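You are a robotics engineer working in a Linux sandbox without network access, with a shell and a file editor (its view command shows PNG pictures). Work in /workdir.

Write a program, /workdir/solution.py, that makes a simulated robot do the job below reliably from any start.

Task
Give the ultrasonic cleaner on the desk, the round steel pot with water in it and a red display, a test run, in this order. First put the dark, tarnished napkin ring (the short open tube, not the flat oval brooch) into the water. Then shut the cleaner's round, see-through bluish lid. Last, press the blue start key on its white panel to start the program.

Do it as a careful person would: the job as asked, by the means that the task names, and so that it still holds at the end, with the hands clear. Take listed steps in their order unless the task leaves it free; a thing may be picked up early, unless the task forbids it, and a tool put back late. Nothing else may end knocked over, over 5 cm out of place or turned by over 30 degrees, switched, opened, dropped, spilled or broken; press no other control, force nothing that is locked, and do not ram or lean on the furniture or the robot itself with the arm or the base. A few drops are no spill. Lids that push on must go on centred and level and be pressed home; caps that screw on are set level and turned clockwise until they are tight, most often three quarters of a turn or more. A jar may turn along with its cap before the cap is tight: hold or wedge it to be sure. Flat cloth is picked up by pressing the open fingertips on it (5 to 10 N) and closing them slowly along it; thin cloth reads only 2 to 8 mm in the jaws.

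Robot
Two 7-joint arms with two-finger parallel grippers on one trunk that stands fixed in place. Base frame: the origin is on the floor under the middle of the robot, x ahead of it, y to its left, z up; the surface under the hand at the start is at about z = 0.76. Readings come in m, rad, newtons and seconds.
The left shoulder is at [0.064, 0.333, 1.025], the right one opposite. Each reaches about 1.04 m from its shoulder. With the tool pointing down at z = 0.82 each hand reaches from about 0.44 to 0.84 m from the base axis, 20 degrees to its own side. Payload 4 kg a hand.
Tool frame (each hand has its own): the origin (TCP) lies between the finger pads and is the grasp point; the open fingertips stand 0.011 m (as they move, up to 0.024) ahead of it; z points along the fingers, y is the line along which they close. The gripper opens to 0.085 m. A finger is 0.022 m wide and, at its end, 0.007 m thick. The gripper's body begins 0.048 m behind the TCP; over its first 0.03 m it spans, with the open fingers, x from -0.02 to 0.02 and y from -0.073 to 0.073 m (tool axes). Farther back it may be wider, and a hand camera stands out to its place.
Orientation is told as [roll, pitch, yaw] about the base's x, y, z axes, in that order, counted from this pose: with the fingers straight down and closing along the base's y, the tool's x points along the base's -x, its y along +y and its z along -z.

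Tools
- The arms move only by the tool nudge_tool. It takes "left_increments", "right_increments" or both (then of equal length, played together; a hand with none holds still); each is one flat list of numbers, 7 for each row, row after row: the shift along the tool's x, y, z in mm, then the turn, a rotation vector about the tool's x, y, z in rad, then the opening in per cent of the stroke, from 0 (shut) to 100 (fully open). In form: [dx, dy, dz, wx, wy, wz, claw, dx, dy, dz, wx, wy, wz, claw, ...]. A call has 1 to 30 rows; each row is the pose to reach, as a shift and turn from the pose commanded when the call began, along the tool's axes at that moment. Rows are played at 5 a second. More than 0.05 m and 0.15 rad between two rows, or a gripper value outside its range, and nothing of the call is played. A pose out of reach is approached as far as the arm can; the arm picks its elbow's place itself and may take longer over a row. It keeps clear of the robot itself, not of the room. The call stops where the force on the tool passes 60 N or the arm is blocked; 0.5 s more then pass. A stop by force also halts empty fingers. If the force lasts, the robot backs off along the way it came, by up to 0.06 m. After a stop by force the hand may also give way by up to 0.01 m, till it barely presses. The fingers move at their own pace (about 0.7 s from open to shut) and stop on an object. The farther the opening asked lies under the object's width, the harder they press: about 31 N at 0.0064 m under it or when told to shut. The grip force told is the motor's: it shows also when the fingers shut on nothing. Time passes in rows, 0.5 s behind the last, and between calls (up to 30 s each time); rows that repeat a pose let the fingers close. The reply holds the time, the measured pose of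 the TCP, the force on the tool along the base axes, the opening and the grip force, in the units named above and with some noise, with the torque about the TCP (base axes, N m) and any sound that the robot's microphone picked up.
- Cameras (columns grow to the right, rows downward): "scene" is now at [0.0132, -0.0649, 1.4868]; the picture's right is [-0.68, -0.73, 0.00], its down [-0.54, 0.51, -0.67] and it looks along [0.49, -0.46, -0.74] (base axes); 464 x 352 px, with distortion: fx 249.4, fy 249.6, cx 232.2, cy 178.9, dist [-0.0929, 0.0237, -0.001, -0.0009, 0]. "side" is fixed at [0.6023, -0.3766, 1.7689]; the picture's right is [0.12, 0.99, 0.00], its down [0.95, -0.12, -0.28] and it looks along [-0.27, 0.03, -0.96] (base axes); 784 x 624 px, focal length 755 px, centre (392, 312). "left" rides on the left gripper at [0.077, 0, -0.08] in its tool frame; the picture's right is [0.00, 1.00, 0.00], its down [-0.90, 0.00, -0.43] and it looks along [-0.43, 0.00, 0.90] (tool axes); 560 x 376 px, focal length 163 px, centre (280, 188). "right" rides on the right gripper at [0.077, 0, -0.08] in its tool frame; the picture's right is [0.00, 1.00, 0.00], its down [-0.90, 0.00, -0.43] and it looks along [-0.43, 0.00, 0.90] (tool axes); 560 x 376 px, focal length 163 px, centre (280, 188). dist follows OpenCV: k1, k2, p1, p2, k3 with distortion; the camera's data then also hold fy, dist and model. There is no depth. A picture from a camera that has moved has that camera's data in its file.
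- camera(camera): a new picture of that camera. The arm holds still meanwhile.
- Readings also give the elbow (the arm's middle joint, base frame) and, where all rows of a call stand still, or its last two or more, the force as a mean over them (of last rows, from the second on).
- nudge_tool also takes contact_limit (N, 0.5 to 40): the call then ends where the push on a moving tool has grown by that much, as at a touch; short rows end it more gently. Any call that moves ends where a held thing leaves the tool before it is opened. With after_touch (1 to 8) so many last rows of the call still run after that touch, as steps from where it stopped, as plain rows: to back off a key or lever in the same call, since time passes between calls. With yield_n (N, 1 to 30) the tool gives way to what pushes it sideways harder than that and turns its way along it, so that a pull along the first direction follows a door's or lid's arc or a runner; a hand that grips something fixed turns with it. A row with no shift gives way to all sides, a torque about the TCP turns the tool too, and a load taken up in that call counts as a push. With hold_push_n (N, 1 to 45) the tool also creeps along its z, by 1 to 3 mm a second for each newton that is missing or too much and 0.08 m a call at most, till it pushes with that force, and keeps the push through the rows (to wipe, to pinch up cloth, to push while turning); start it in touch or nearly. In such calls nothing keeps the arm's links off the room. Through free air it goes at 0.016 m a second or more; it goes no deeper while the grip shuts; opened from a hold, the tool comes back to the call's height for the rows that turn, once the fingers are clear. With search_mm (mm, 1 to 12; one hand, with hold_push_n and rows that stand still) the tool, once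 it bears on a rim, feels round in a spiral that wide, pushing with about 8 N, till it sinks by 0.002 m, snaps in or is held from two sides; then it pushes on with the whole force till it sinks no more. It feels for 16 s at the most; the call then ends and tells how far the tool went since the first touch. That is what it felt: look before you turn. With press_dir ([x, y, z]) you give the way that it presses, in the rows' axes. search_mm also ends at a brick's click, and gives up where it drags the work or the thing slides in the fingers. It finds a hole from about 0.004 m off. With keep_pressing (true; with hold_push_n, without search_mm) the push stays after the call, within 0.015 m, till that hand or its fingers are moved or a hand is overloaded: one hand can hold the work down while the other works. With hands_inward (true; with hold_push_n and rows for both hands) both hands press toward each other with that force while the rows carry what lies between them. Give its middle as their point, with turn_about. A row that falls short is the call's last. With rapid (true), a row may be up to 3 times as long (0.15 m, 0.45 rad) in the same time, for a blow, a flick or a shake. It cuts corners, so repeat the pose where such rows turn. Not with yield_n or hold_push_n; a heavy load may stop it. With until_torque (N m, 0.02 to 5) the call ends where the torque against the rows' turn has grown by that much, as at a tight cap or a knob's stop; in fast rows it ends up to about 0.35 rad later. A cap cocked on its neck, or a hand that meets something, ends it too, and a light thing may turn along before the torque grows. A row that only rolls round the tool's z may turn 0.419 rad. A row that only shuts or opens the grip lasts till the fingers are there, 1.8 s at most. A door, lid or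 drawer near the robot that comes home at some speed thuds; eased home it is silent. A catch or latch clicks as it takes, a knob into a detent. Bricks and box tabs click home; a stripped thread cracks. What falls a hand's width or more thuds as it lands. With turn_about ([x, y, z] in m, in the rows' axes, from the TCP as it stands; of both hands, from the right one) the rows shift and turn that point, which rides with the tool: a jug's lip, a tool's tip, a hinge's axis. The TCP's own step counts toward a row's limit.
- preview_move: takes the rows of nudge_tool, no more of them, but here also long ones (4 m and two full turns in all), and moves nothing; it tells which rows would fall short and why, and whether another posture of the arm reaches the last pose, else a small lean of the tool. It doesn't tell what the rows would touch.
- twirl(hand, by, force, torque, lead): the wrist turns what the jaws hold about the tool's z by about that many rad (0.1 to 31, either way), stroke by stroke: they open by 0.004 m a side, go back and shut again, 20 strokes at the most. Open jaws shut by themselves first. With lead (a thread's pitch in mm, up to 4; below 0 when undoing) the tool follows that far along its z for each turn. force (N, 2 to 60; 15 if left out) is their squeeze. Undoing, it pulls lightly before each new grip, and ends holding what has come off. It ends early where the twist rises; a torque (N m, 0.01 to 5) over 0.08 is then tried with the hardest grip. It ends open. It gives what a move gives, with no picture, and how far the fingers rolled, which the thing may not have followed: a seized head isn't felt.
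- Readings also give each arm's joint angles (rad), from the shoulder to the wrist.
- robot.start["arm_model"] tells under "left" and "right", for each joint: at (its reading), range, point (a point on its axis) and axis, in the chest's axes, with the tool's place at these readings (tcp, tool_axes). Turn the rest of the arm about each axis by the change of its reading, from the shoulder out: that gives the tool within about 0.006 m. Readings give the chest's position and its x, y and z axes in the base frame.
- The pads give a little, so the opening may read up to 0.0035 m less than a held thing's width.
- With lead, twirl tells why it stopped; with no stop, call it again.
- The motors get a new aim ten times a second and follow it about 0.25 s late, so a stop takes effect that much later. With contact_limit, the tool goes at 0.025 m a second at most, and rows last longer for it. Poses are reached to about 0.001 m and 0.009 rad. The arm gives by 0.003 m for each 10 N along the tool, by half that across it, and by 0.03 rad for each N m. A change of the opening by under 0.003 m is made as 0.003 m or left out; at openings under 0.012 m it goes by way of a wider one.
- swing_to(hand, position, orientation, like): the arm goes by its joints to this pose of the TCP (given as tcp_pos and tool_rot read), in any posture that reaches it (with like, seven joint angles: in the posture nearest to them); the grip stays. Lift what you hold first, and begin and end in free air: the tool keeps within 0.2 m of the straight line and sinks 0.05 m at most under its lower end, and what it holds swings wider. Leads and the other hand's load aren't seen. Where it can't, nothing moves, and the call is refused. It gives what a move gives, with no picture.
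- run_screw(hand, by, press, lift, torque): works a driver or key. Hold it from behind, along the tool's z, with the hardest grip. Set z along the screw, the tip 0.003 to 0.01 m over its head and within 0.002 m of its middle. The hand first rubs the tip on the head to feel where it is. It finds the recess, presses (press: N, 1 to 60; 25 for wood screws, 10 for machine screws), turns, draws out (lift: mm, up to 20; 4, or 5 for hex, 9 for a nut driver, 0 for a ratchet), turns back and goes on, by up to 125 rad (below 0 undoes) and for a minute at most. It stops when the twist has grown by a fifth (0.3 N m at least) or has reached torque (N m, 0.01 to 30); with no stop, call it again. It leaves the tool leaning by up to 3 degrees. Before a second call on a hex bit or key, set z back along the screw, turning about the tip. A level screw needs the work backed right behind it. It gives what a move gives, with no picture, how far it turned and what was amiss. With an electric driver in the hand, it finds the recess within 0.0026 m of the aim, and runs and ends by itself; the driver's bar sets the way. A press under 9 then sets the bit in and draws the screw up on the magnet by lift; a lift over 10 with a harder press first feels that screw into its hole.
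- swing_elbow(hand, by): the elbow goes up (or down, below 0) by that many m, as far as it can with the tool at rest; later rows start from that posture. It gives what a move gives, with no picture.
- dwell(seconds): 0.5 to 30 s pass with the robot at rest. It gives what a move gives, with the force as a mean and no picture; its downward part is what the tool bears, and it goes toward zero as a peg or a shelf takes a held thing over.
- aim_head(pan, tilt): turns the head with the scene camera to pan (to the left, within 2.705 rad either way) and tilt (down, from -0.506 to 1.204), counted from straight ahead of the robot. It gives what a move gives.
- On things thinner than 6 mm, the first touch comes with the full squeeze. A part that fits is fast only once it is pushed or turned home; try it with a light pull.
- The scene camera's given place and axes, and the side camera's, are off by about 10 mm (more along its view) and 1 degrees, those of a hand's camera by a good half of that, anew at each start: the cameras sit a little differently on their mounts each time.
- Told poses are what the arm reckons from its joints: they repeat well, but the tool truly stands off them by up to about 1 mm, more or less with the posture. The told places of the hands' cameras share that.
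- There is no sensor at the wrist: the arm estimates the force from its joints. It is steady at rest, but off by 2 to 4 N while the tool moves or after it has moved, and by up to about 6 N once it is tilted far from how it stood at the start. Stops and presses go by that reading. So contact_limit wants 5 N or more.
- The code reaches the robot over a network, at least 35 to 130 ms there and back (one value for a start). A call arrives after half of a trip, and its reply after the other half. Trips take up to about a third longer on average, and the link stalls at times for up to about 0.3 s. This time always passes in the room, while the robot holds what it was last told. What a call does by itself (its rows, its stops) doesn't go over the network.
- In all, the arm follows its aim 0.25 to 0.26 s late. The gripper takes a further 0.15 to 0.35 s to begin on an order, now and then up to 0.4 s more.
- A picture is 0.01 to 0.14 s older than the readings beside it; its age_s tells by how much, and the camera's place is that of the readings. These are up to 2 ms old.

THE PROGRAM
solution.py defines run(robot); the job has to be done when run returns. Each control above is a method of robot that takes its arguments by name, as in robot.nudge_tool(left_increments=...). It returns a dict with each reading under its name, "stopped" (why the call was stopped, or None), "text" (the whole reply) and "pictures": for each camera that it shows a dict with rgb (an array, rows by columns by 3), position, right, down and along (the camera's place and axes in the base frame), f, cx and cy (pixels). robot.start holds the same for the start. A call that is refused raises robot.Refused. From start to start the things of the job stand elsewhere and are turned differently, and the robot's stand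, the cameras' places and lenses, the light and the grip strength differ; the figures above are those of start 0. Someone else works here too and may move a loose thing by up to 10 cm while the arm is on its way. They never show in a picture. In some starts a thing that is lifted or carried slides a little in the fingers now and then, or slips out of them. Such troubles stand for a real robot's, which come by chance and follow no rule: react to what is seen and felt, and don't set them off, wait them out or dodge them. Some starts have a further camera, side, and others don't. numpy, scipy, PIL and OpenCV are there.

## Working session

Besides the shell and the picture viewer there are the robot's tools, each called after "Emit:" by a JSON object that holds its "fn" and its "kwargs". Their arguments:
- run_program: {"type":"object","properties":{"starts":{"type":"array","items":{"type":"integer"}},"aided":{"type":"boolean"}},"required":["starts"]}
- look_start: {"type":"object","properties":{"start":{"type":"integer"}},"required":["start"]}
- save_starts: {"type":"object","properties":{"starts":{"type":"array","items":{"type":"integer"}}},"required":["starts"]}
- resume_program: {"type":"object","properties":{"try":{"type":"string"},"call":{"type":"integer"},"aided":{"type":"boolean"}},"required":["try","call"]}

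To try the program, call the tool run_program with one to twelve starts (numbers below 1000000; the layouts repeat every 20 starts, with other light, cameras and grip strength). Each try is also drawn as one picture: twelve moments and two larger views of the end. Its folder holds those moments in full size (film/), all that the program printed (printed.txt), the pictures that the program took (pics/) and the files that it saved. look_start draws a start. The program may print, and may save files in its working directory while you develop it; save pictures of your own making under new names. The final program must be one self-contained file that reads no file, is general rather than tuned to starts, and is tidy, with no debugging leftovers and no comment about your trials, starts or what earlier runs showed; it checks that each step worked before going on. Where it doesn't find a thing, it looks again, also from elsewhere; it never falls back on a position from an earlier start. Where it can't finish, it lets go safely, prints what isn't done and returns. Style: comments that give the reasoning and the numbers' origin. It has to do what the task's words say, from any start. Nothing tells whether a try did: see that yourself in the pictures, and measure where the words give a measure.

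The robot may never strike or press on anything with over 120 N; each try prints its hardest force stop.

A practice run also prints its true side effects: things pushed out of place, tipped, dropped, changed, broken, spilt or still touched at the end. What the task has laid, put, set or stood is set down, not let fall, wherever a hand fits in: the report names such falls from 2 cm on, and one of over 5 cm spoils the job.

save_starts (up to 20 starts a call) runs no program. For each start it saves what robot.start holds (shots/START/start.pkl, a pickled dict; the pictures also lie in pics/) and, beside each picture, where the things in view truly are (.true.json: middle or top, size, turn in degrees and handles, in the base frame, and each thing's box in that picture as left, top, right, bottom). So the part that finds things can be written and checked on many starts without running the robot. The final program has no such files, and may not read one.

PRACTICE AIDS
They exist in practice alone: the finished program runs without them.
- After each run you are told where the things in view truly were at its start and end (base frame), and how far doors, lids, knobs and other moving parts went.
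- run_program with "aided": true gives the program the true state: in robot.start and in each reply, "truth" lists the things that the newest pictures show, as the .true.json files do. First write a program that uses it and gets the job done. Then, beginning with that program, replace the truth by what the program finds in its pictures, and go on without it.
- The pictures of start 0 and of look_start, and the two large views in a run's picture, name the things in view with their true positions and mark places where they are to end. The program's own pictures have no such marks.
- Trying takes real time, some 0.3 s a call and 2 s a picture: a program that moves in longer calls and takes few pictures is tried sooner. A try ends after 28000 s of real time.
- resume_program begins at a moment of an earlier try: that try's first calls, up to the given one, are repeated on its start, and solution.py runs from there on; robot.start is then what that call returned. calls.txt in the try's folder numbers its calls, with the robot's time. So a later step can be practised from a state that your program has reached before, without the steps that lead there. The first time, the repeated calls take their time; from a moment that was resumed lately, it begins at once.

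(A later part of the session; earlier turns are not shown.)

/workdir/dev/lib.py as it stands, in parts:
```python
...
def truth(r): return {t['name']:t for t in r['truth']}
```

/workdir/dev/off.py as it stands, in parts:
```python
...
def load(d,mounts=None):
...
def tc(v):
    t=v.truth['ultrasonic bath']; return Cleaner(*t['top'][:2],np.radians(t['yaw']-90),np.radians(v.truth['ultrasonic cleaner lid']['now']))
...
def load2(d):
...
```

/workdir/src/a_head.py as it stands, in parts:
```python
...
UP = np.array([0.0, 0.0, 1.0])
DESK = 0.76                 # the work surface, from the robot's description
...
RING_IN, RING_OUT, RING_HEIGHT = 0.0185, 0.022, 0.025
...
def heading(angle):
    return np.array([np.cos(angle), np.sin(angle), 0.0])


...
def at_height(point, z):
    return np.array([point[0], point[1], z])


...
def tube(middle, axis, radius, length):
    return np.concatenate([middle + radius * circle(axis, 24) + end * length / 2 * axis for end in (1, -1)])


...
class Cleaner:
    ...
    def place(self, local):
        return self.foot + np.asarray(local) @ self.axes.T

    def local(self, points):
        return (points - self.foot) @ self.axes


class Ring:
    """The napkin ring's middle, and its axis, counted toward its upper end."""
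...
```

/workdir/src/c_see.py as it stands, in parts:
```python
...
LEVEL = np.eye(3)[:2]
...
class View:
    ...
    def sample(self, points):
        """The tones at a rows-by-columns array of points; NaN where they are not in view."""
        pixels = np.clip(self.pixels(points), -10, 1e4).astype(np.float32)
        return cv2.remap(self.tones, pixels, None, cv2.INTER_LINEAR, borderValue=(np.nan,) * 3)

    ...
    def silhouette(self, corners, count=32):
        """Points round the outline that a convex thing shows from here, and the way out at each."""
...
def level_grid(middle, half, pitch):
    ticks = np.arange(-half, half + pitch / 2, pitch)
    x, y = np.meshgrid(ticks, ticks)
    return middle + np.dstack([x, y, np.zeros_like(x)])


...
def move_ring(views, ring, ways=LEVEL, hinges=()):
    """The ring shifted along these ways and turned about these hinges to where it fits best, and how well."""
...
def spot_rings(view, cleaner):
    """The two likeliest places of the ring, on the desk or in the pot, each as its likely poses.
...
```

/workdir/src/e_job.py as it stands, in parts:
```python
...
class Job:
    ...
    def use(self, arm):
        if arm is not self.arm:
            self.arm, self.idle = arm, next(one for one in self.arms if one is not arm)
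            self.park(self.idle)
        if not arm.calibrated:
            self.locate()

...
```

View /workdir/runs/020_start101/film.png

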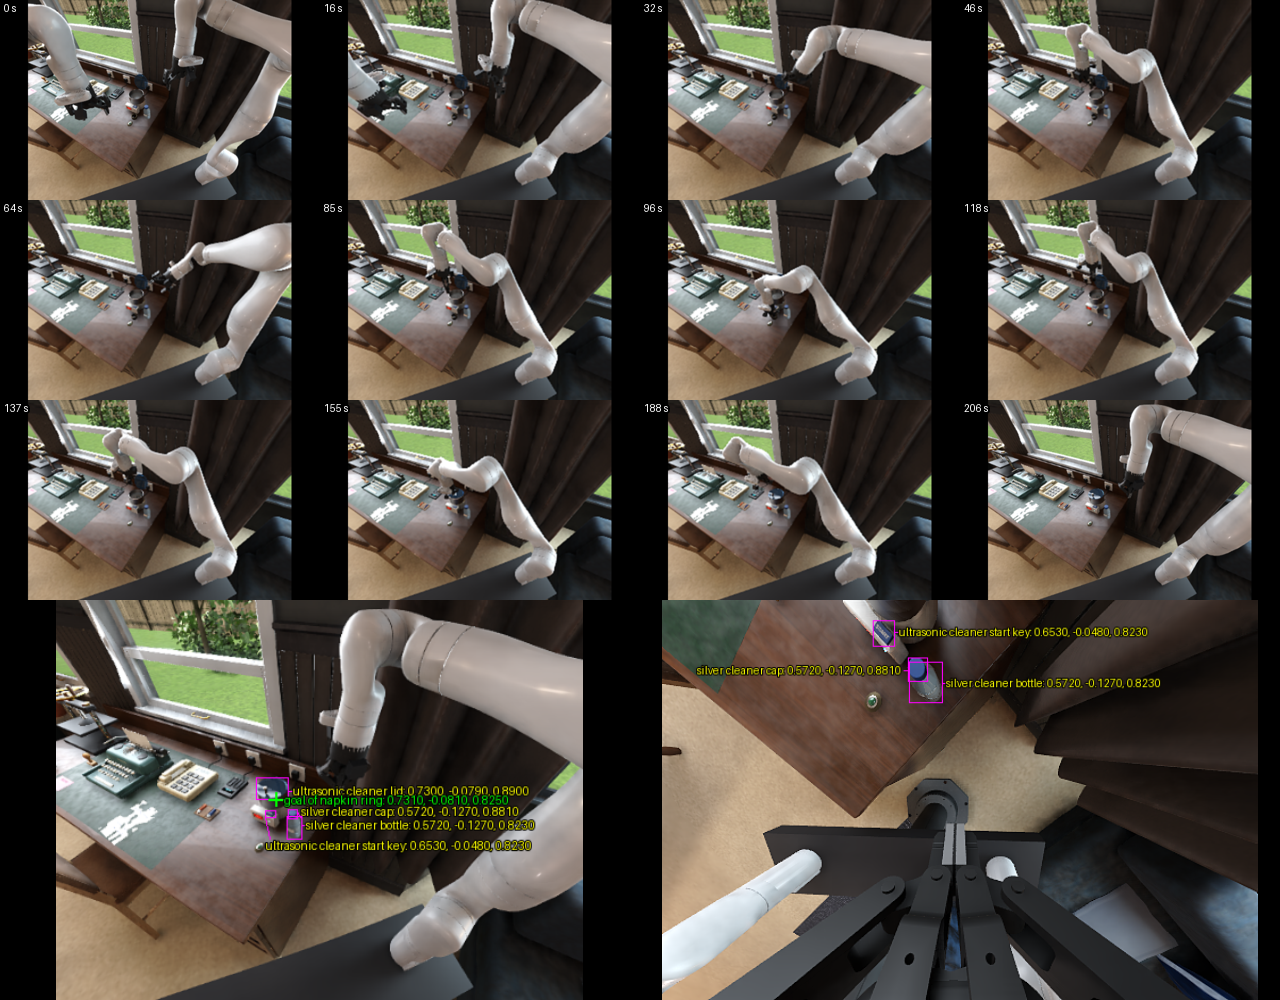

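```bash
cd /workdir && ls runs/020_start101/pics | tail -12; cat runs/020_start101/pics/113_right.json; cat > dev/lamps.py <<'E'
import sys,glob,cv2,numpy as np,re
ims=[]
for d in sorted(glob.glob('runs/%s_start*'%sys.argv[1])):
    P=sorted(glob.glob(d+'/pics/*_left.png')+glob.glob(d+'/pics/*_right.png'),key=lambda p:int(re.findall(r'/(\d+)_',p)[-1]))[-2:]
    row=[]
    for p in P:
        im=cv2.imread(p)[130:250,215:345]; im=cv2.resize(im,(195,180),interpolation=cv2.INTER_CUBIC); row.append(im)
    im=np.hstack(row); cv2.putText(im,d.split('start')[1],(3,15),0,0.6,(0,255,255),2); ims.append(im)
while len(ims)%3: ims.append(ims[0]*0)
cv2.imwrite('dev/m.png',np.vstack([np.hstack(ims[k:k+3]) for k in range(0,len(ims),3)]))
E
python3 dev/lamps.py 020
```

```text
080_right.json
080_right.png
098_right.json
098_right.png
100_right.json
100_right.png
103_right.json
103_right.png
110_right.json
110_right.png
113_right.json
113_right.png
{"position": [0.5711, 0.0291, 0.8911], "right": [0.702, 0.7121, 0.0022], "down": [0.3869, -0.384, 0.8383], "along": [0.5978, -0.5877, -0.5451], "f": 163.3, "cx": 280.0, "cy": 188.0, "age_s": 0.041}
```

View /workdir/dev/m.png

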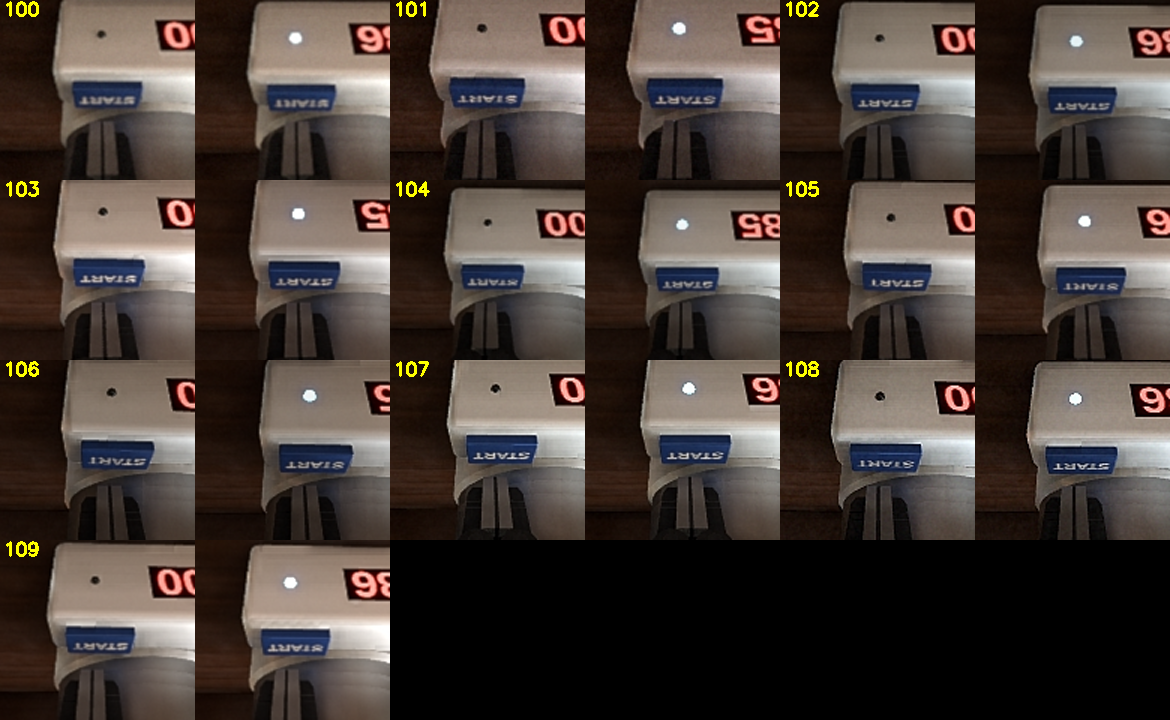

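Emit:
{"fn": "run_program", "kwargs": {"starts": [110,111,112,113,114,115,116,117,118,119]}}

```text
start 110: the program ran to its end; ended at 190 s after 101 calls; force stops 0; side effects: none; picture: runs/021_start110/film.png
truly, at the start (base frame, m): napkin ring middle [0.528, -0.095, 0.773], turned -89.0 degrees; ultrasonic bath top [0.46, -0.474, 0.825], turned -180.0 degrees; ultrasonic cleaner lid middle [0.46, -0.559, 0.954], turned to 105.0 degrees (shut 0.0, open 105.0); ultrasonic cleaner start key middle [0.428, -0.396, 0.823], slid to -0.0 (shut 0.0, open 0.003); silver cleaner cap middle [0.315, -0.394, 0.881], turned -180.0 degrees; silver cleaner bottle middle [0.315, -0.394, 0.823], turned -180.0 degrees; ultrasonic cleaner plug middle [0.46, -0.662, 0.827], turned -180.0 degrees; ultrasonic cleaner middle [0.46, -0.457, 0.823], turned -180.0 degrees; ultrasonic cleaner cord middle [0.454, -0.598, 0.769]
truly, at the end (base frame, m): napkin ring middle [0.447, -0.466, 0.838], turned -85.0 degrees; ultrasonic bath top [0.46, -0.473, 0.825], turned -180.0 degrees; ultrasonic cleaner lid middle [0.46, -0.471, 0.89], turned to -0.0 degrees (shut 0.0, open 105.0); ultrasonic cleaner start key middle [0.428, -0.395, 0.823], slid to -0.0 (shut 0.0, open 0.003); silver cleaner cap middle [0.315, -0.394, 0.881], turned -180.0 degrees; brooch middle [0.4, -0.274, 0.767], turned 90.0 degrees; silver cleaner bottle middle [0.315, -0.394, 0.823], turned -180.0 degrees; ultrasonic cleaner middle [0.46, -0.456, 0.823], turned -180.0 degrees
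truly, parts that move: ultrasonic cleaner lid turns from 0 (shut) to 105 (open) degrees: 105 at the start, -0 to 105 on the way, -0 at the end; ultrasonic cleaner start key slides from 0 (shut) to 3 (open) mm: -0 at the start, -0 to 2.2 on the way, -0 at the end; telephone key erase slides from 0 (shut) to 3 (open) mm: -0 at the start, -0 to -0 on the way, -0 at the end; telephone key nine slides from 0 (shut) to 3 (open) mm: -0 at the start, -0 to -0 on the way, -0 at the end; telephone key six slides from 0 (shut) to 3 (open) mm: -0 at the start, -0 to -0 on the way, -0 at the end; telephone key zero slides from 0 (shut) to 3 (open) mm: -0 at the start, -0 to -0 on the way, -0 at the end; desk right side top drawer slides from 0 (shut) to 449 (open) mm: 0 at the start, 0 to 0 on the way, 0 at the end
The ring is in the water, the lid is shut and the cleaner is running.

start 111: the program ran to its end; ended at 246 s after 116 calls; force stops 0; side effects: none; picture: runs/021_start111/film.png
truly, at the start (base frame, m): napkin ring middle [0.37, 0.165, 0.773], turned -137.0 degrees; ultrasonic bath top [0.696, -0.045, 0.825], turned -135.0 degrees; ultrasonic cleaner lid middle [0.756, -0.105, 0.954], turned to 105.0 degrees (shut 0.0, open 105.0); ultrasonic cleaner start key middle [0.618, -0.013, 0.823], slid to -0.0 (shut 0.0, open 0.003); silver cleaner cap middle [0.537, -0.091, 0.881], turned -135.0 degrees; silver cleaner bottle middle [0.537, -0.091, 0.823], turned -135.0 degrees
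truly, at the end (base frame, m): napkin ring middle [0.69, -0.05, 0.838], turned -167.0 degrees; ultrasonic bath top [0.696, -0.045, 0.825], turned -135.0 degrees; ultrasonic cleaner lid middle [0.695, -0.044, 0.89], turned to -0.0 degrees (shut 0.0, open 105.0); ultrasonic cleaner start key middle [0.618, -0.013, 0.823], slid to -0.0 (shut 0.0, open 0.003); silver cleaner cap middle [0.537, -0.091, 0.881], turned -135.0 degrees; silver cleaner bottle middle [0.537, -0.091, 0.823], turned -135.0 degrees
truly, parts that move: ultrasonic cleaner lid turns from 0 (shut) to 105 (open) degrees: 105 at the start, -0 to 105 on the way, -0 at the end; ultrasonic cleaner start key slides from 0 (shut) to 3 (open) mm: -0 at the start, -0 to 2.5 on the way, -0 at the end; telephone key erase slides from 0 (shut) to 3 (open) mm: -0 at the start, -0 to -0 on the way, -0 at the end; telephone key nine slides from 0 (shut) to 3 (open) mm: -0 at the start, -0 to -0 on the way, -0 at the end; telephone key six slides from 0 (shut) to 3 (open) mm: -0 at the start, -0 to -0 on the way, -0 at the end; telephone key zero slides from 0 (shut) to 3 (open) mm: -0 at the start, -0 to -0 on the way, -0 at the end; telephone key three slides from 0 (shut) to 3 (open) mm: -0 at the start, -0 to -0 on the way, -0 at the end; desk right side top drawer slides from 0 (shut) to 449 (open) mm: 0 at the start, 0 to 0 on the way, 0 at the end
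The ring is in the water, the lid is shut and the cleaner is running.

start 112: the program ran to its end; ended at 237 s after 114 calls; force stops 0; side effects: none; picture: runs/021_start112/film.png
truly, at the start (base frame, m): napkin ring middle [0.797, 0.088, 0.773], turned 13.0 degrees; ultrasonic bath top [0.731, -0.01, 0.825], turned -135.0 degrees; ultrasonic cleaner lid middle [0.791, -0.07, 0.954], turned to 105.0 degrees (shut 0.0, open 105.0); ultrasonic cleaner start key middle [0.653, 0.023, 0.823], slid to -0.0 (shut 0.0, open 0.003); silver cleaner cap middle [0.572, -0.056, 0.881], turned -135.0 degrees; silver cleaner bottle middle [0.572, -0.056, 0.823], turned -135.0 degrees; brooch middle [0.547, 0.089, 0.767], turned 135.0 degrees; ultrasonic cleaner middle [0.719, 0.002, 0.823], turned -135.0 degrees
truly, at the end (base frame, m): napkin ring middle [0.738, -0.002, 0.838], turned -72.0 degrees; ultrasonic bath top [0.731, -0.008, 0.825], turned -133.0 degrees; ultrasonic cleaner lid middle [0.73, -0.007, 0.89], turned to -0.0 degrees (shut 0.0, open 105.0); ultrasonic cleaner start key middle [0.652, 0.021, 0.823], slid to -0.0 (shut 0.0, open 0.003); silver cleaner cap middle [0.572, -0.056, 0.881], turned -135.0 degrees; silver cleaner bottle middle [0.572, -0.056, 0.823], turned -135.0 degrees
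truly, parts that move: ultrasonic cleaner lid turns from 0 (shut) to 105 (open) degrees: 105 at the start, -0 to 105 on the way, -0 at the end; ultrasonic cleaner start key slides from 0 (shut) to 3 (open) mm: -0 at the start, -0 to 2.1 on the way, -0 at the end; telephone key erase slides from 0 (shut) to 3 (open) mm: -0 at the start, -0 to -0 on the way, -0 at the end; telephone key nine slides from 0 (shut) to 3 (open) mm: -0 at the start, -0 to -0 on the way, -0 at the end; telephone key six slides from 0 (shut) to 3 (open) mm: -0 at the start, -0 to -0 on the way, -0 at the end; telephone key zero slides from 0 (shut) to 3 (open) mm: -0 at the start, -0 to -0 on the way, -0 at the end; telephone key three slides from 0 (shut) to 3 (open) mm: -0 at the start, -0 to -0 on the way, -0 at the end; desk right side top drawer slides from 0 (shut) to 449 (open) mm: 0 at the start, 0 to 0 on the way, 0 at the end
The ring is in the water, the lid is shut and the cleaner is running.

start 113: the program ran to its end; ended at 249 s after 115 calls; force stops 0; side effects: none; picture: runs/021_start113/film.png
truly, at the start (base frame, m): napkin ring middle [0.652, 0.297, 0.773], turned 65.0 degrees; ultrasonic bath top [0.731, -0.01, 0.825], turned -135.0 degrees; ultrasonic cleaner lid middle [0.791, -0.07, 0.954], turned to 105.0 degrees (shut 0.0, open 105.0); ultrasonic cleaner start key middle [0.653, 0.023, 0.823], slid to -0.0 (shut 0.0, open 0.003); silver cleaner cap middle [0.572, -0.056, 0.881], turned -135.0 degrees; brooch middle [0.547, 0.089, 0.767], turned 135.0 degrees; silver cleaner bottle middle [0.572, -0.056, 0.823], turned -135.0 degrees
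truly, at the end (base frame, m): napkin ring middle [0.73, -0.011, 0.838], turned -69.0 degrees; ultrasonic bath top [0.731, -0.01, 0.825], turned -135.0 degrees; ultrasonic cleaner lid middle [0.73, -0.008, 0.89], turned to -0.0 degrees (shut 0.0, open 105.0); ultrasonic cleaner start key middle [0.653, 0.023, 0.823], slid to -0.0 (shut 0.0, open 0.003); silver cleaner cap middle [0.572, -0.056, 0.881], turned -135.0 degrees; silver cleaner bottle middle [0.572, -0.056, 0.823], turned -135.0 degrees
truly, parts that move: ultrasonic cleaner lid turns from 0 (shut) to 105 (open) degrees: 105 at the start, -0 to 105 on the way, -0 at the end; ultrasonic cleaner start key slides from 0 (shut) to 3 (open) mm: -0 at the start, -0 to 2.2 on the way, -0 at the end; telephone key erase slides from 0 (shut) to 3 (open) mm: -0 at the start, -0 to -0 on the way, -0 at the end; telephone key nine slides from 0 (shut) to 3 (open) mm: -0 at the start, -0 to -0 on the way, -0 at the end; telephone key six slides from 0 (shut) to 3 (open) mm: -0 at the start, -0 to -0 on the way, -0 at the end; telephone key zero slides from 0 (shut) to 3 (open) mm: -0 at the start, -0 to -0 on the way, -0 at the end; telephone key three slides from 0 (shut) to 3 (open) mm: -0 at the start, -0 to -0 on the way, -0 at the end; telephone key eight slides from 0 (shut) to 3 (open) mm: -0 at the start, -0 to -0 on the way, -0 at the end
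The ring is in the water, the lid is shut and the cleaner is running.

start 114: the program ran to its end; ended at 239 s after 115 calls; force stops 0; side effects: none; picture: runs/021_start114/film.png
truly, at the start (base frame, m): napkin ring middle [0.549, 0.151, 0.773], turned -90.0 degrees; ultrasonic bath top [0.767, -0.045, 0.825], turned -135.0 degrees; ultrasonic cleaner lid middle [0.827, -0.105, 0.954], turned to 105.0 degrees (shut 0.0, open 105.0); ultrasonic cleaner start key middle [0.689, -0.013, 0.823], slid to -0.0 (shut 0.0, open 0.003); silver cleaner cap middle [0.607, -0.091, 0.881], turned -135.0 degrees; silver cleaner bottle middle [0.607, -0.091, 0.823], turned -135.0 degrees
truly, at the end (base frame, m): napkin ring middle [0.781, -0.047, 0.838], turned -77.0 degrees; ultrasonic bath top [0.766, -0.045, 0.825], turned -135.0 degrees; ultrasonic cleaner lid middle [0.764, -0.044, 0.89], turned to -0.0 degrees (shut 0.0, open 105.0); ultrasonic cleaner start key middle [0.688, -0.013, 0.823], slid to -0.0 (shut 0.0, open 0.003); silver cleaner cap middle [0.607, -0.091, 0.881], turned -135.0 degrees; silver cleaner bottle middle [0.607, -0.091, 0.823], turned -135.0 degrees
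truly, parts that move: ultrasonic cleaner lid turns from 0 (shut) to 105 (open) degrees: 105 at the start, -0 to 105 on the way, -0 at the end; ultrasonic cleaner start key slides from 0 (shut) to 3 (open) mm: -0 at the start, -0 to 1.5 on the way, -0 at the end; telephone key erase slides from 0 (shut) to 3 (open) mm: -0 at the start, -0 to -0 on the way, -0 at the end; telephone key nine slides from 0 (shut) to 3 (open) mm: -0 at the start, -0 to -0 on the way, -0 at the end; telephone key six slides from 0 (shut) to 3 (open) mm: -0 at the start, -0 to -0 on the way, -0 at the end; telephone key zero slides from 0 (shut) to 3 (open) mm: -0 at the start, -0 to -0 on the way, -0 at the end; telephone key three slides from 0 (shut) to 3 (open) mm: -0 at the start, -0 to -0 on the way, -0 at the end; desk right side top drawer slides from 0 (shut) to 449 (open) mm: 0 at the start, 0 to 0 on the way, 0 at the end
The ring is in the water, the lid is shut and the cleaner is running.

start 115: the program ran to its end; ended at 239 s after 116 calls; force stops 0; side effects: none; picture: runs/021_start115/film.png
truly, at the start (base frame, m): napkin ring middle [0.702, 0.333, 0.773], turned -139.0 degrees; ultrasonic bath top [0.767, -0.045, 0.825], turned -135.0 degrees; ultrasonic cleaner lid middle [0.827, -0.105, 0.954], turned to 105.0 degrees (shut 0.0, open 105.0); ultrasonic cleaner start key middle [0.689, -0.013, 0.823], slid to -0.0 (shut 0.0, open 0.003); silver cleaner cap middle [0.607, -0.091, 0.881], turned -135.0 degrees; brooch middle [0.583, 0.054, 0.767], turned 135.0 degrees
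truly, at the end (base frame, m): napkin ring middle [0.783, -0.046, 0.838], turned -133.0 degrees; ultrasonic bath top [0.767, -0.045, 0.825], turned -135.0 degrees; ultrasonic cleaner lid middle [0.765, -0.044, 0.89], turned to -0.0 degrees (shut 0.0, open 105.0); ultrasonic cleaner start key middle [0.689, -0.013, 0.823], slid to -0.0 (shut 0.0, open 0.003); silver cleaner cap middle [0.607, -0.091, 0.881], turned -135.0 degrees; silver cleaner bottle middle [0.607, -0.091, 0.823], turned -135.0 degrees
truly, parts that move: ultrasonic cleaner lid turns from 0 (shut) to 105 (open) degrees: 105 at the start, -0 to 105 on the way, -0 at the end; ultrasonic cleaner start key slides from 0 (shut) to 3 (open) mm: -0 at the start, -0 to 2.5 on the way, -0 at the end; telephone key erase slides from 0 (shut) to 3 (open) mm: -0 at the start, -0 to -0 on the way, -0 at the end; telephone key nine slides from 0 (shut) to 3 (open) mm: -0 at the start, -0 to -0 on the way, -0 at the end; telephone key six slides from 0 (shut) to 3 (open) mm: -0 at the start, -0 to -0 on the way, -0 at the end; telephone key zero slides from 0 (shut) to 3 (open) mm: -0 at the start, -0 to -0 on the way, -0 at the end; telephone key three slides from 0 (shut) to 3 (open) mm: -0 at the start, -0 to -0 on the way, -0 at the end; telephone key eight slides from 0 (shut) to 3 (open) mm: -0 at the start, -0 to -0 on the way, -0 at the end
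The ring is in the water, the lid is shut and the cleaner is running.

start 116: the program ran to its end; ended at 193 s after 91 calls; force stops 0; side effects: none; picture: runs/021_start116/film.png
truly, at the start (base frame, m): napkin ring middle [0.535, 0.098, 0.773], turned -61.0 degrees; ultrasonic bath top [0.731, -0.081, 0.825], turned -135.0 degrees; ultrasonic cleaner lid middle [0.791, -0.141, 0.954], turned to 105.0 degrees (shut 0.0, open 105.0); ultrasonic cleaner start key middle [0.653, -0.048, 0.823], slid to -0.0 (shut 0.0, open 0.003); silver cleaner cap middle [0.572, -0.127, 0.881], turned -135.0 degrees
truly, at the end (base frame, m): napkin ring middle [0.72, -0.073, 0.838], turned -39.0 degrees; ultrasonic bath top [0.731, -0.081, 0.825], turned -135.0 degrees; ultrasonic cleaner lid middle [0.729, -0.08, 0.89], turned to -0.0 degrees (shut 0.0, open 105.0); ultrasonic cleaner start key middle [0.653, -0.048, 0.823], slid to -0.0 (shut 0.0, open 0.003); silver cleaner cap middle [0.572, -0.127, 0.881], turned -135.0 degrees; silver cleaner bottle middle [0.572, -0.127, 0.823], turned -135.0 degrees
truly, parts that move: ultrasonic cleaner lid turns from 0 (shut) to 105 (open) degrees: 105 at the start, -0 to 105 on the way, -0 at the end; ultrasonic cleaner start key slides from 0 (shut) to 3 (open) mm: -0 at the start, -0 to 2.6 on the way, -0 at the end; desk right side top drawer slides from 0 (shut) to 449 (open) mm: 0 at the start, 0 to 0 on the way, 0 at the end; telephone key erase slides from 0 (shut) to 3 (open) mm: -0 at the start, -0 to -0 on the way, -0 at the end
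The ring is in the water, the lid is shut and the cleaner is running.

start 117: the program ran to its end; ended at 246 s after 116 calls; force stops 0; side effects: none; picture: runs/021_start117/film.png
truly, at the start (base frame, m): napkin ring middle [0.559, 0.305, 0.773], turned -163.0 degrees; ultrasonic bath top [0.696, -0.045, 0.825], turned -135.0 degrees; ultrasonic cleaner lid middle [0.756, -0.105, 0.954], turned to 105.0 degrees (shut 0.0, open 105.0); ultrasonic cleaner start key middle [0.618, -0.013, 0.823], slid to -0.0 (shut 0.0, open 0.003); silver cleaner cap middle [0.537, -0.091, 0.881], turned -135.0 degrees; silver cleaner bottle middle [0.537, -0.091, 0.823], turned -135.0 degrees; brooch middle [0.512, 0.054, 0.767], turned 135.0 degrees; ultrasonic cleaner middle [0.684, -0.034, 0.823], turned -135.0 degrees
truly, at the end (base frame, m): napkin ring middle [0.688, -0.047, 0.838], turned 122.0 degrees; ultrasonic bath top [0.696, -0.045, 0.825], turned -135.0 degrees; ultrasonic cleaner lid middle [0.695, -0.044, 0.89], turned to -0.0 degrees (shut 0.0, open 105.0); ultrasonic cleaner start key middle [0.618, -0.013, 0.823], slid to -0.0 (shut 0.0, open 0.003); silver cleaner cap middle [0.537, -0.091, 0.881], turned -135.0 degrees; silver cleaner bottle middle [0.537, -0.091, 0.823], turned -135.0 degrees
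truly, parts that move: ultrasonic cleaner lid turns from 0 (shut) to 105 (open) degrees: 105 at the start, -0 to 105 on the way, -0 at the end; ultrasonic cleaner start key slides from 0 (shut) to 3 (open) mm: -0 at the start, -0 to 2.6 on the way, -0 at the end; telephone key erase slides from 0 (shut) to 3 (open) mm: -0 at the start, -0 to -0 on the way, -0 at the end; telephone key nine slides from 0 (shut) to 3 (open) mm: -0 at the start, -0 to -0 on the way, -0 at the end; telephone key six slides from 0 (shut) to 3 (open) mm: -0 at the start, -0 to -0 on the way, -0 at the end; telephone key zero slides from 0 (shut) to 3 (open) mm: -0 at the start, -0 to -0 on the way, -0 at the end; telephone key three slides from 0 (shut) to 3 (open) mm: -0 at the start, -0 to -0 on the way, -0 at the end; desk right side top drawer slides from 0 (shut) to 449 (open) mm: 0 at the start, 0 to 0 on the way, 0 at the end
The ring is in the water, the lid is shut and the cleaner is running.

start 118: the program ran to its end; ended at 253 s after 116 calls; force stops 0; side effects: none; picture: runs/021_start118/film.png
truly, at the start (base frame, m): napkin ring middle [0.539, 0.24, 0.773], turned 115.0 degrees; ultrasonic bath top [0.696, -0.116, 0.825], turned -135.0 degrees; ultrasonic cleaner lid middle [0.756, -0.176, 0.954], turned to 105.0 degrees (shut 0.0, open 105.0); ultrasonic cleaner start key middle [0.618, -0.083, 0.823], slid to -0.0 (shut 0.0, open 0.003); silver cleaner cap middle [0.537, -0.162, 0.881], turned -135.0 degrees; silver cleaner bottle middle [0.537, -0.162, 0.823], turned -135.0 degrees
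truly, at the end (base frame, m): napkin ring middle [0.699, -0.118, 0.839], turned -33.0 degrees; ultrasonic bath top [0.696, -0.115, 0.825], turned -135.0 degrees; ultrasonic cleaner lid middle [0.694, -0.113, 0.89], turned to -0.0 degrees (shut 0.0, open 105.0); ultrasonic cleaner start key middle [0.618, -0.083, 0.823], slid to -0.0 (shut 0.0, open 0.003); silver cleaner cap middle [0.537, -0.162, 0.881], turned -135.0 degrees; silver cleaner bottle middle [0.537, -0.162, 0.823], turned -135.0 degrees
truly, parts that move: ultrasonic cleaner lid turns from 0 (shut) to 105 (open) degrees: 105 at the start, -0 to 105 on the way, -0 at the end; ultrasonic cleaner start key slides from 0 (shut) to 3 (open) mm: -0 at the start, -0 to 1.9 on the way, -0 at the end; telephone key erase slides from 0 (shut) to 3 (open) mm: -0 at the start, -0 to -0 on the way, -0 at the end; telephone key nine slides from 0 (shut) to 3 (open) mm: -0 at the start, -0 to -0 on the way, -0 at the end; telephone key six slides from 0 (shut) to 3 (open) mm: -0 at the start, -0 to -0 on the way, -0 at the end; telephone key zero slides from 0 (shut) to 3 (open) mm: -0 at the start, -0 to -0 on the way, -0 at the end; telephone key three slides from 0 (shut) to 3 (open) mm: -0 at the start, -0 to -0 on the way, -0 at the end; desk right side top drawer slides from 0 (shut) to 449 (open) mm: 0 at the start, 0 to 0 on the way, 0 at the end
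The ring is in the water, the lid is shut and the cleaner is running.

start 119: the program ran to its end; ended at 266 s after 129 calls; force stops 0; side effects: none; picture: runs/021_start119/film.png
truly, at the start (base frame, m): napkin ring middle [0.4, 0.098, 0.773], turned -26.0 degrees; ultrasonic bath top [0.696, -0.116, 0.825], turned -135.0 degrees; ultrasonic cleaner lid middle [0.756, -0.176, 0.954], turned to 105.0 degrees (shut 0.0, open 105.0); ultrasonic cleaner start key middle [0.618, -0.083, 0.823], slid to -0.0 (shut 0.0, open 0.003); silver cleaner cap middle [0.537, -0.162, 0.881], turned -135.0 degrees; brooch middle [0.512, -0.017, 0.767], turned 135.0 degrees; silver cleaner bottle middle [0.537, -0.162, 0.823], turned -135.0 degrees; ultrasonic cleaner middle [0.684, -0.104, 0.823], turned -135.0 degrees; rechargeable cell middle [0.747, 0.162, 0.77], turned -135.0 degrees
truly, at the end (base frame, m): napkin ring middle [0.683, -0.114, 0.838], turned 58.0 degrees; ultrasonic bath top [0.697, -0.116, 0.825], turned -134.0 degrees; ultrasonic cleaner lid middle [0.695, -0.114, 0.89], turned to -0.0 degrees (shut 0.0, open 105.0); ultrasonic cleaner start key middle [0.618, -0.084, 0.823], slid to -0.0 (shut 0.0, open 0.003); silver cleaner cap middle [0.537, -0.162, 0.881], turned -135.0 degrees; silver cleaner bottle middle [0.537, -0.162, 0.823], turned -135.0 degrees
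truly, parts that move: ultrasonic cleaner lid turns from 0 (shut) to 105 (open) degrees: 105 at the start, -0 to 105 on the way, -0 at the end; ultrasonic cleaner start key slides from 0 (shut) to 3 (open) mm: -0 at the start, -0 to 1.8 on the way, -0 at the end; telephone key erase slides from 0 (shut) to 3 (open) mm: -0 at the start, -0 to -0 on the way, -0 at the end; telephone key three slides from 0 (shut) to 3 (open) mm: -0 at the start, -0 to -0 on the way, -0 at the end; telephone key zero slides from 0 (shut) to 3 (open) mm: -0 at the start, -0 to -0 on the way, -0 at the end; telephone key nine slides from 0 (shut) to 3 (open) mm: -0 at the start, -0 to -0 on the way, -0 at the end; telephone key six slides from 0 (shut) to 3 (open) mm: -0 at the start, -0 to -0 on the way, -0 at the end; telephone key eight slides from 0 (shut) to 3 (open) mm: -0 at the start, -0 to -0 on the way, -0 at the end
The ring is in the water, the lid is shut and the cleaner is running.
```

```bash
cd /workdir; python3 dev/lamps.py 021; for s in 020_start108 021_start119; do echo $s; awk '{printf "%s ", substr($4,1,1)}' runs/$s/calls.txt; echo; done; awk '{printf "%s ", substr($4,1,1)}' runs/021_start118/calls.txt; ls runs/020_start108/pics | grep png | tr '\n' ' '
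```

```text
020_start108
s s c s s c s c s c s s s c s c s c s c s s c s s c s s c s s s s s c s c s s c s c s s c s s c s c s c s c n s s c n n n n n n s s s s s c s s s s c s c s c n s s c n n n n n s s c n n n n n s c s s s s s c s c s c n s s n n n n n n n n s s c s c s c n s s s n c n n c n s s 
021_start119
s s c s s c s c s c s s s c s c s c s c s s c s s c s s c s s s s s c s c s s c s c s s c s s c s c s c s c s s s s s c s c s c s c s s c s c s c n s s c n n n n n s s s c n n n n n s c s c s c s c n s s n n n n n n n n s s c s c s c n s s s n c n n c n s s 
s s c s s c s c s c s s s c s c s c s c s s c s s c s s c s s s s s c s c s s c s c s s c s s c s s c s c s c n s s c n n n n n s s s s c n n n n n s c s s s s s c s c s c n s s n n n n n n n n s s c s c s c n s s s n c n n c n s s 000_left.png 000_right.png 000_scene.png 000_side.png 004_right.png 008_left.png 010_left.png 013_right.png 018_right.png 020_right.png 023_right.png 025_right.png 029_right.png 033_right.png 037_right.png 045_left.png 048_left.png 052_left.png 054_left.png 058_left.png 062_left.png 065_left.png 067_left.png 069_left.png 074_left.png 089_right.png 095_left.png 097_left.png 099_left.png 104_left.png 114_left.png 123_left.png 130_right.png 132_right.png 134_right.png 151_right.png 153_right.png 155_right.png 162_right.png 165_right.png 
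```

View /workdir/dev/m.png

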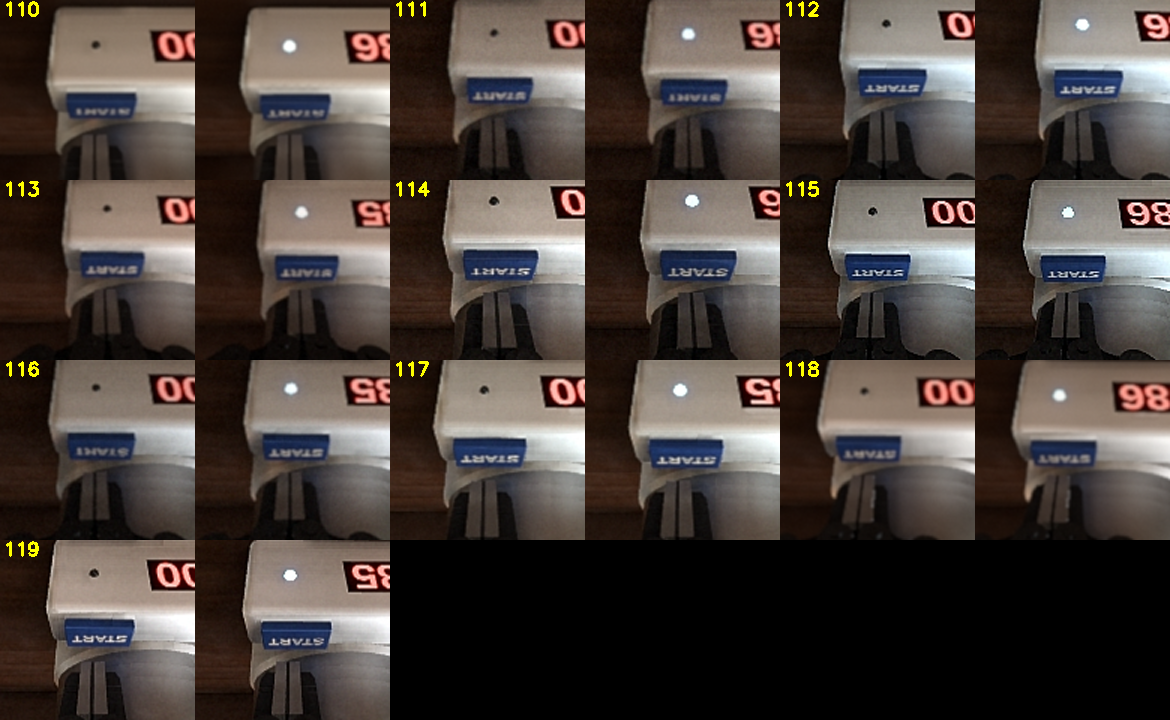

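```bash
cd /workdir && cat > dev/seq.py <<'E'
import sys,glob,cv2,numpy as np,re
d=sys.argv[1]; a,b=int(sys.argv[2]),int(sys.argv[3])
P=sorted([p for p in glob.glob(d+'/pics/*_left.png')+glob.glob(d+'/pics/*_right.png') if '/000_' not in p],key=lambda p:int(re.findall(r'/(\d+)_',p)[-1]))
ims=[]
for k in range(a,b):
    im=cv2.imread(P[k])[10:260,110:450].copy(); im=(255*(im/255.)**0.75).astype(np.uint8); cv2.putText(im,'%d %s'%(k,P[k].split('/')[-1]),(3,15),0,0.5,(0,255,255)); ims.append(im)
while len(ims)%4: ims.append(ims[0]*0)
cv2.imwrite(sys.argv[4],np.vstack([np.hstack(ims[k:k+4]) for k in range(0,len(ims),4)]))
E
python3 dev/seq.py runs/021_start119 15 27 dev/m1.png; python3 dev/seq.py runs/020_start108 17 29 dev/m2.png
```

```text
(no output)
```

View /workdir/dev/m1.png

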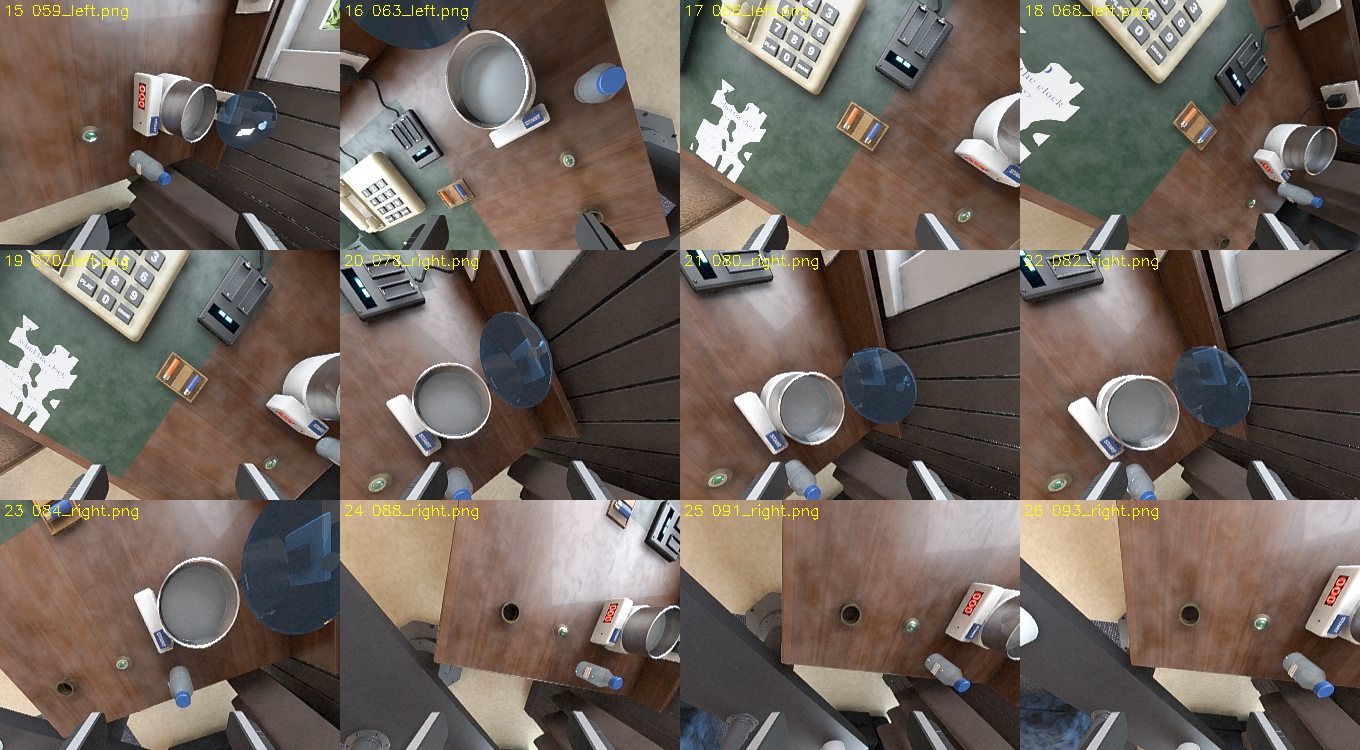

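View /workdir/dev/m2.png

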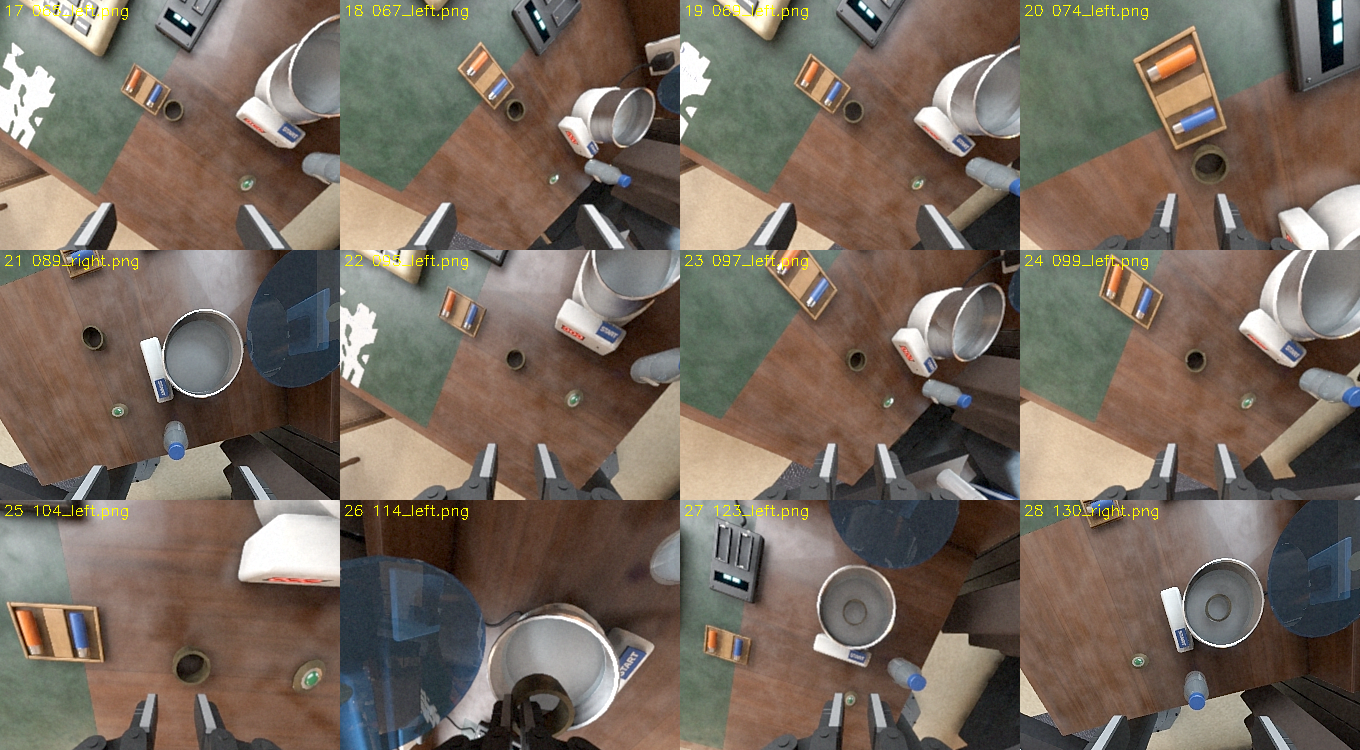

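```bash
cd /workdir && cat > dev/t22.py <<'E'
exec(open('dev/off.py').read())
# three-view scores of every candidate (true or false) that lies in the middle of a close triple
for d in sorted(glob.glob('runs/01[2-9]_*')):
    try: V=load2(d)
    except Exception as e: continue
    c=None
    k=0
    while k<len(V)-2:
        if all(v.tag.endswith('take_ring/look_at') for v in V[k:k+3]) and 'ultrasonic bath' in V[k].truth:
            tri=V[k:k+3]; c=tc(V[k]); t=V[k+2].truth.get('napkin ring')
            for v in tri: v.before=None
            out=[]
            G=globals(); G['GOOD_FIT']=0.3
            for g in spot_rings(tri[2],c):
                r,f=move_ring(tri,g[0]); e=np.linalg.norm((r.middle-t['centre'])[:2])
                out.append('%s %.2f loc %s'%('TRUE' if e<0.02 else 'false',f,(1e3*c.local(r.middle)[:2]).round(0)))
            print(d,k,t['tilt'],' | '.join(out),flush=True)
            k+=3
        else: k+=1
E
python3 dev/t22.py > dev/t22.txt; grep -o 'false 0.[0-9]* loc [^|]*' dev/t22.txt | sort -r | head -20; echo; grep -E ' (0|180) ' dev/t22.txt | grep -o 'TRUE 0.[0-9]*' | sort | head -12; wc -l dev/t22.txt
```

```text
false 0.46 loc [ 147. -282.] 
false 0.45 loc [ 147. -280.] 
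false 0.44 loc [ 147. -282.] 
false 0.44 loc [ 147. -280.] 
false 0.43 loc [ 149. -286.] 
false 0.42 loc [-172. -294.]
false 0.42 loc [-172. -288.]
false 0.42 loc [ 147. -227.] 
false 0.41 loc [-174. -291.] 
false 0.41 loc [-168. -295.]
false 0.41 loc [ 149. -286.] 
false 0.40 loc [-173. -294.]
false 0.40 loc [-172. -288.]
false 0.40 loc [-170. -294.]
false 0.40 loc [-169. -296.]
false 0.40 loc [-167. -292.]
false 0.39 loc [-174. -293.] 
false 0.39 loc [-174. -291.]
false 0.39 loc [-167. -294.]
false 0.39 loc [ 149. -291.] 

TRUE 0.51
TRUE 0.56
TRUE 0.57
TRUE 0.57
TRUE 0.57
TRUE 0.58
TRUE 0.58
TRUE 0.59
TRUE 0.59
TRUE 0.60
TRUE 0.60
TRUE 0.61
120 dev/t22.txt
```

```bash
cd /workdir && cat > dev/t23.py <<'E'
exec(open('dev/off.py').read())
# features of true and false ring candidates
def feats(views,ring):
    L=[];S=[];O=[];B=[]
    for v in views:
        pts,out=v.silhouette(tube(ring.middle,ring.axis,RING_OUT,RING_HEIGHT))
        mid=pts.mean(axis=0)
        ins=v.sample(np.array([mid+(pts-mid)*f for f in (0.3,0.5,0.7,0.9)])).reshape(-1,3)
        ou=v.sample(np.array([pts+g*out for g in (0.005,0.01,0.015)])).reshape(-1,3)
        allm=np.nanmedian(v.sample(level_grid(at_height(ring.middle,DESK),0.15,0.005)),axis=(0,1))
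        L.append(np.nanmedian(ins,axis=0)-np.nanmedian(ou,axis=0)); O.append(np.nanmedian(ins,axis=0)-allm)
        S.append(np.nanpercentile(ins,90,axis=0)-np.nanpercentile(ins,10,axis=0))
    return np.nanmedian(L,axis=0),np.nanmedian(O,axis=0),np.nanmedian(S,axis=0)
R=[]
for d in sorted(glob.glob('runs/01[2-9]_*')):
    try: V=load2(d)
    except Exception as e: continue
    k=0
    while k<len(V)-2:
        if all(v.tag.endswith('take_ring/look_at') for v in V[k:k+3]) and 'ultrasonic bath' in V[k].truth:
            tri=V[k:k+3]; c=tc(V[k]); t=V[k+2].truth.get('napkin ring')
            for v in tri: v.before=None
            globals()['GOOD_FIT']=0.3
            G=[g[0] for g in spot_rings(tri[2],c)]
            if 60<t['tilt']<120:
                G.append(max((Ring(np.array(t['centre']),heading(w)) for w in np.arange(12)*np.pi/12),key=lambda r:move_ring(tri,r)[1]))
            # the tray, as a lying ring
            G.append(max((Ring(c.place([0.147,-0.29,RING_OUT]),heading(w)) for w in np.arange(4)*np.pi/4),key=lambda r:move_ring(tri,r)[1]))
            for g in G:
                r,f=move_ring(tri,g,LEVEL,[UP] if g.lying else []); e=np.linalg.norm((r.middle-t['centre'])[:2])
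                if f>0.3: R.append((d,k,e<0.02,t['tilt'],r.lying,f,c.local(r.middle)[:2],feats(tri,r),r.middle,r.axis))
            k+=3
        else: k+=1
pickle.dump(R,open('dev/t23.pkl','wb'))
E
python3 dev/t23.py 2>/dev/null; cat > dev/t24.py <<'E'
import pickle,numpy as np,matplotlib
matplotlib.use('Agg'); import matplotlib.pyplot as P
R=pickle.load(open('dev/t23.pkl','rb'))
f,A=P.subplots(2,3,figsize=(13,8))
for r in R:
    col=('g' if not r[4] else 'c') if r[2] else ('r' if not r[4] else 'm')
    for j in range(3):
        A[0,j].plot(r[5],r[7][0][j],'.',c=col); A[1,j].plot(r[5],r[7][2][j],'.',c=col)
for j,n in enumerate(['light','blue','olive']): A[0,j].set_title('in-out '+n); A[1,j].set_title('spread '+n)
P.tight_layout(); P.savefig('dev/m.png')
E
python3 dev/t24.py 2>&1 | tail -1
```

```text
ModuleNotFoundError: No module named 'matplotlib'
```

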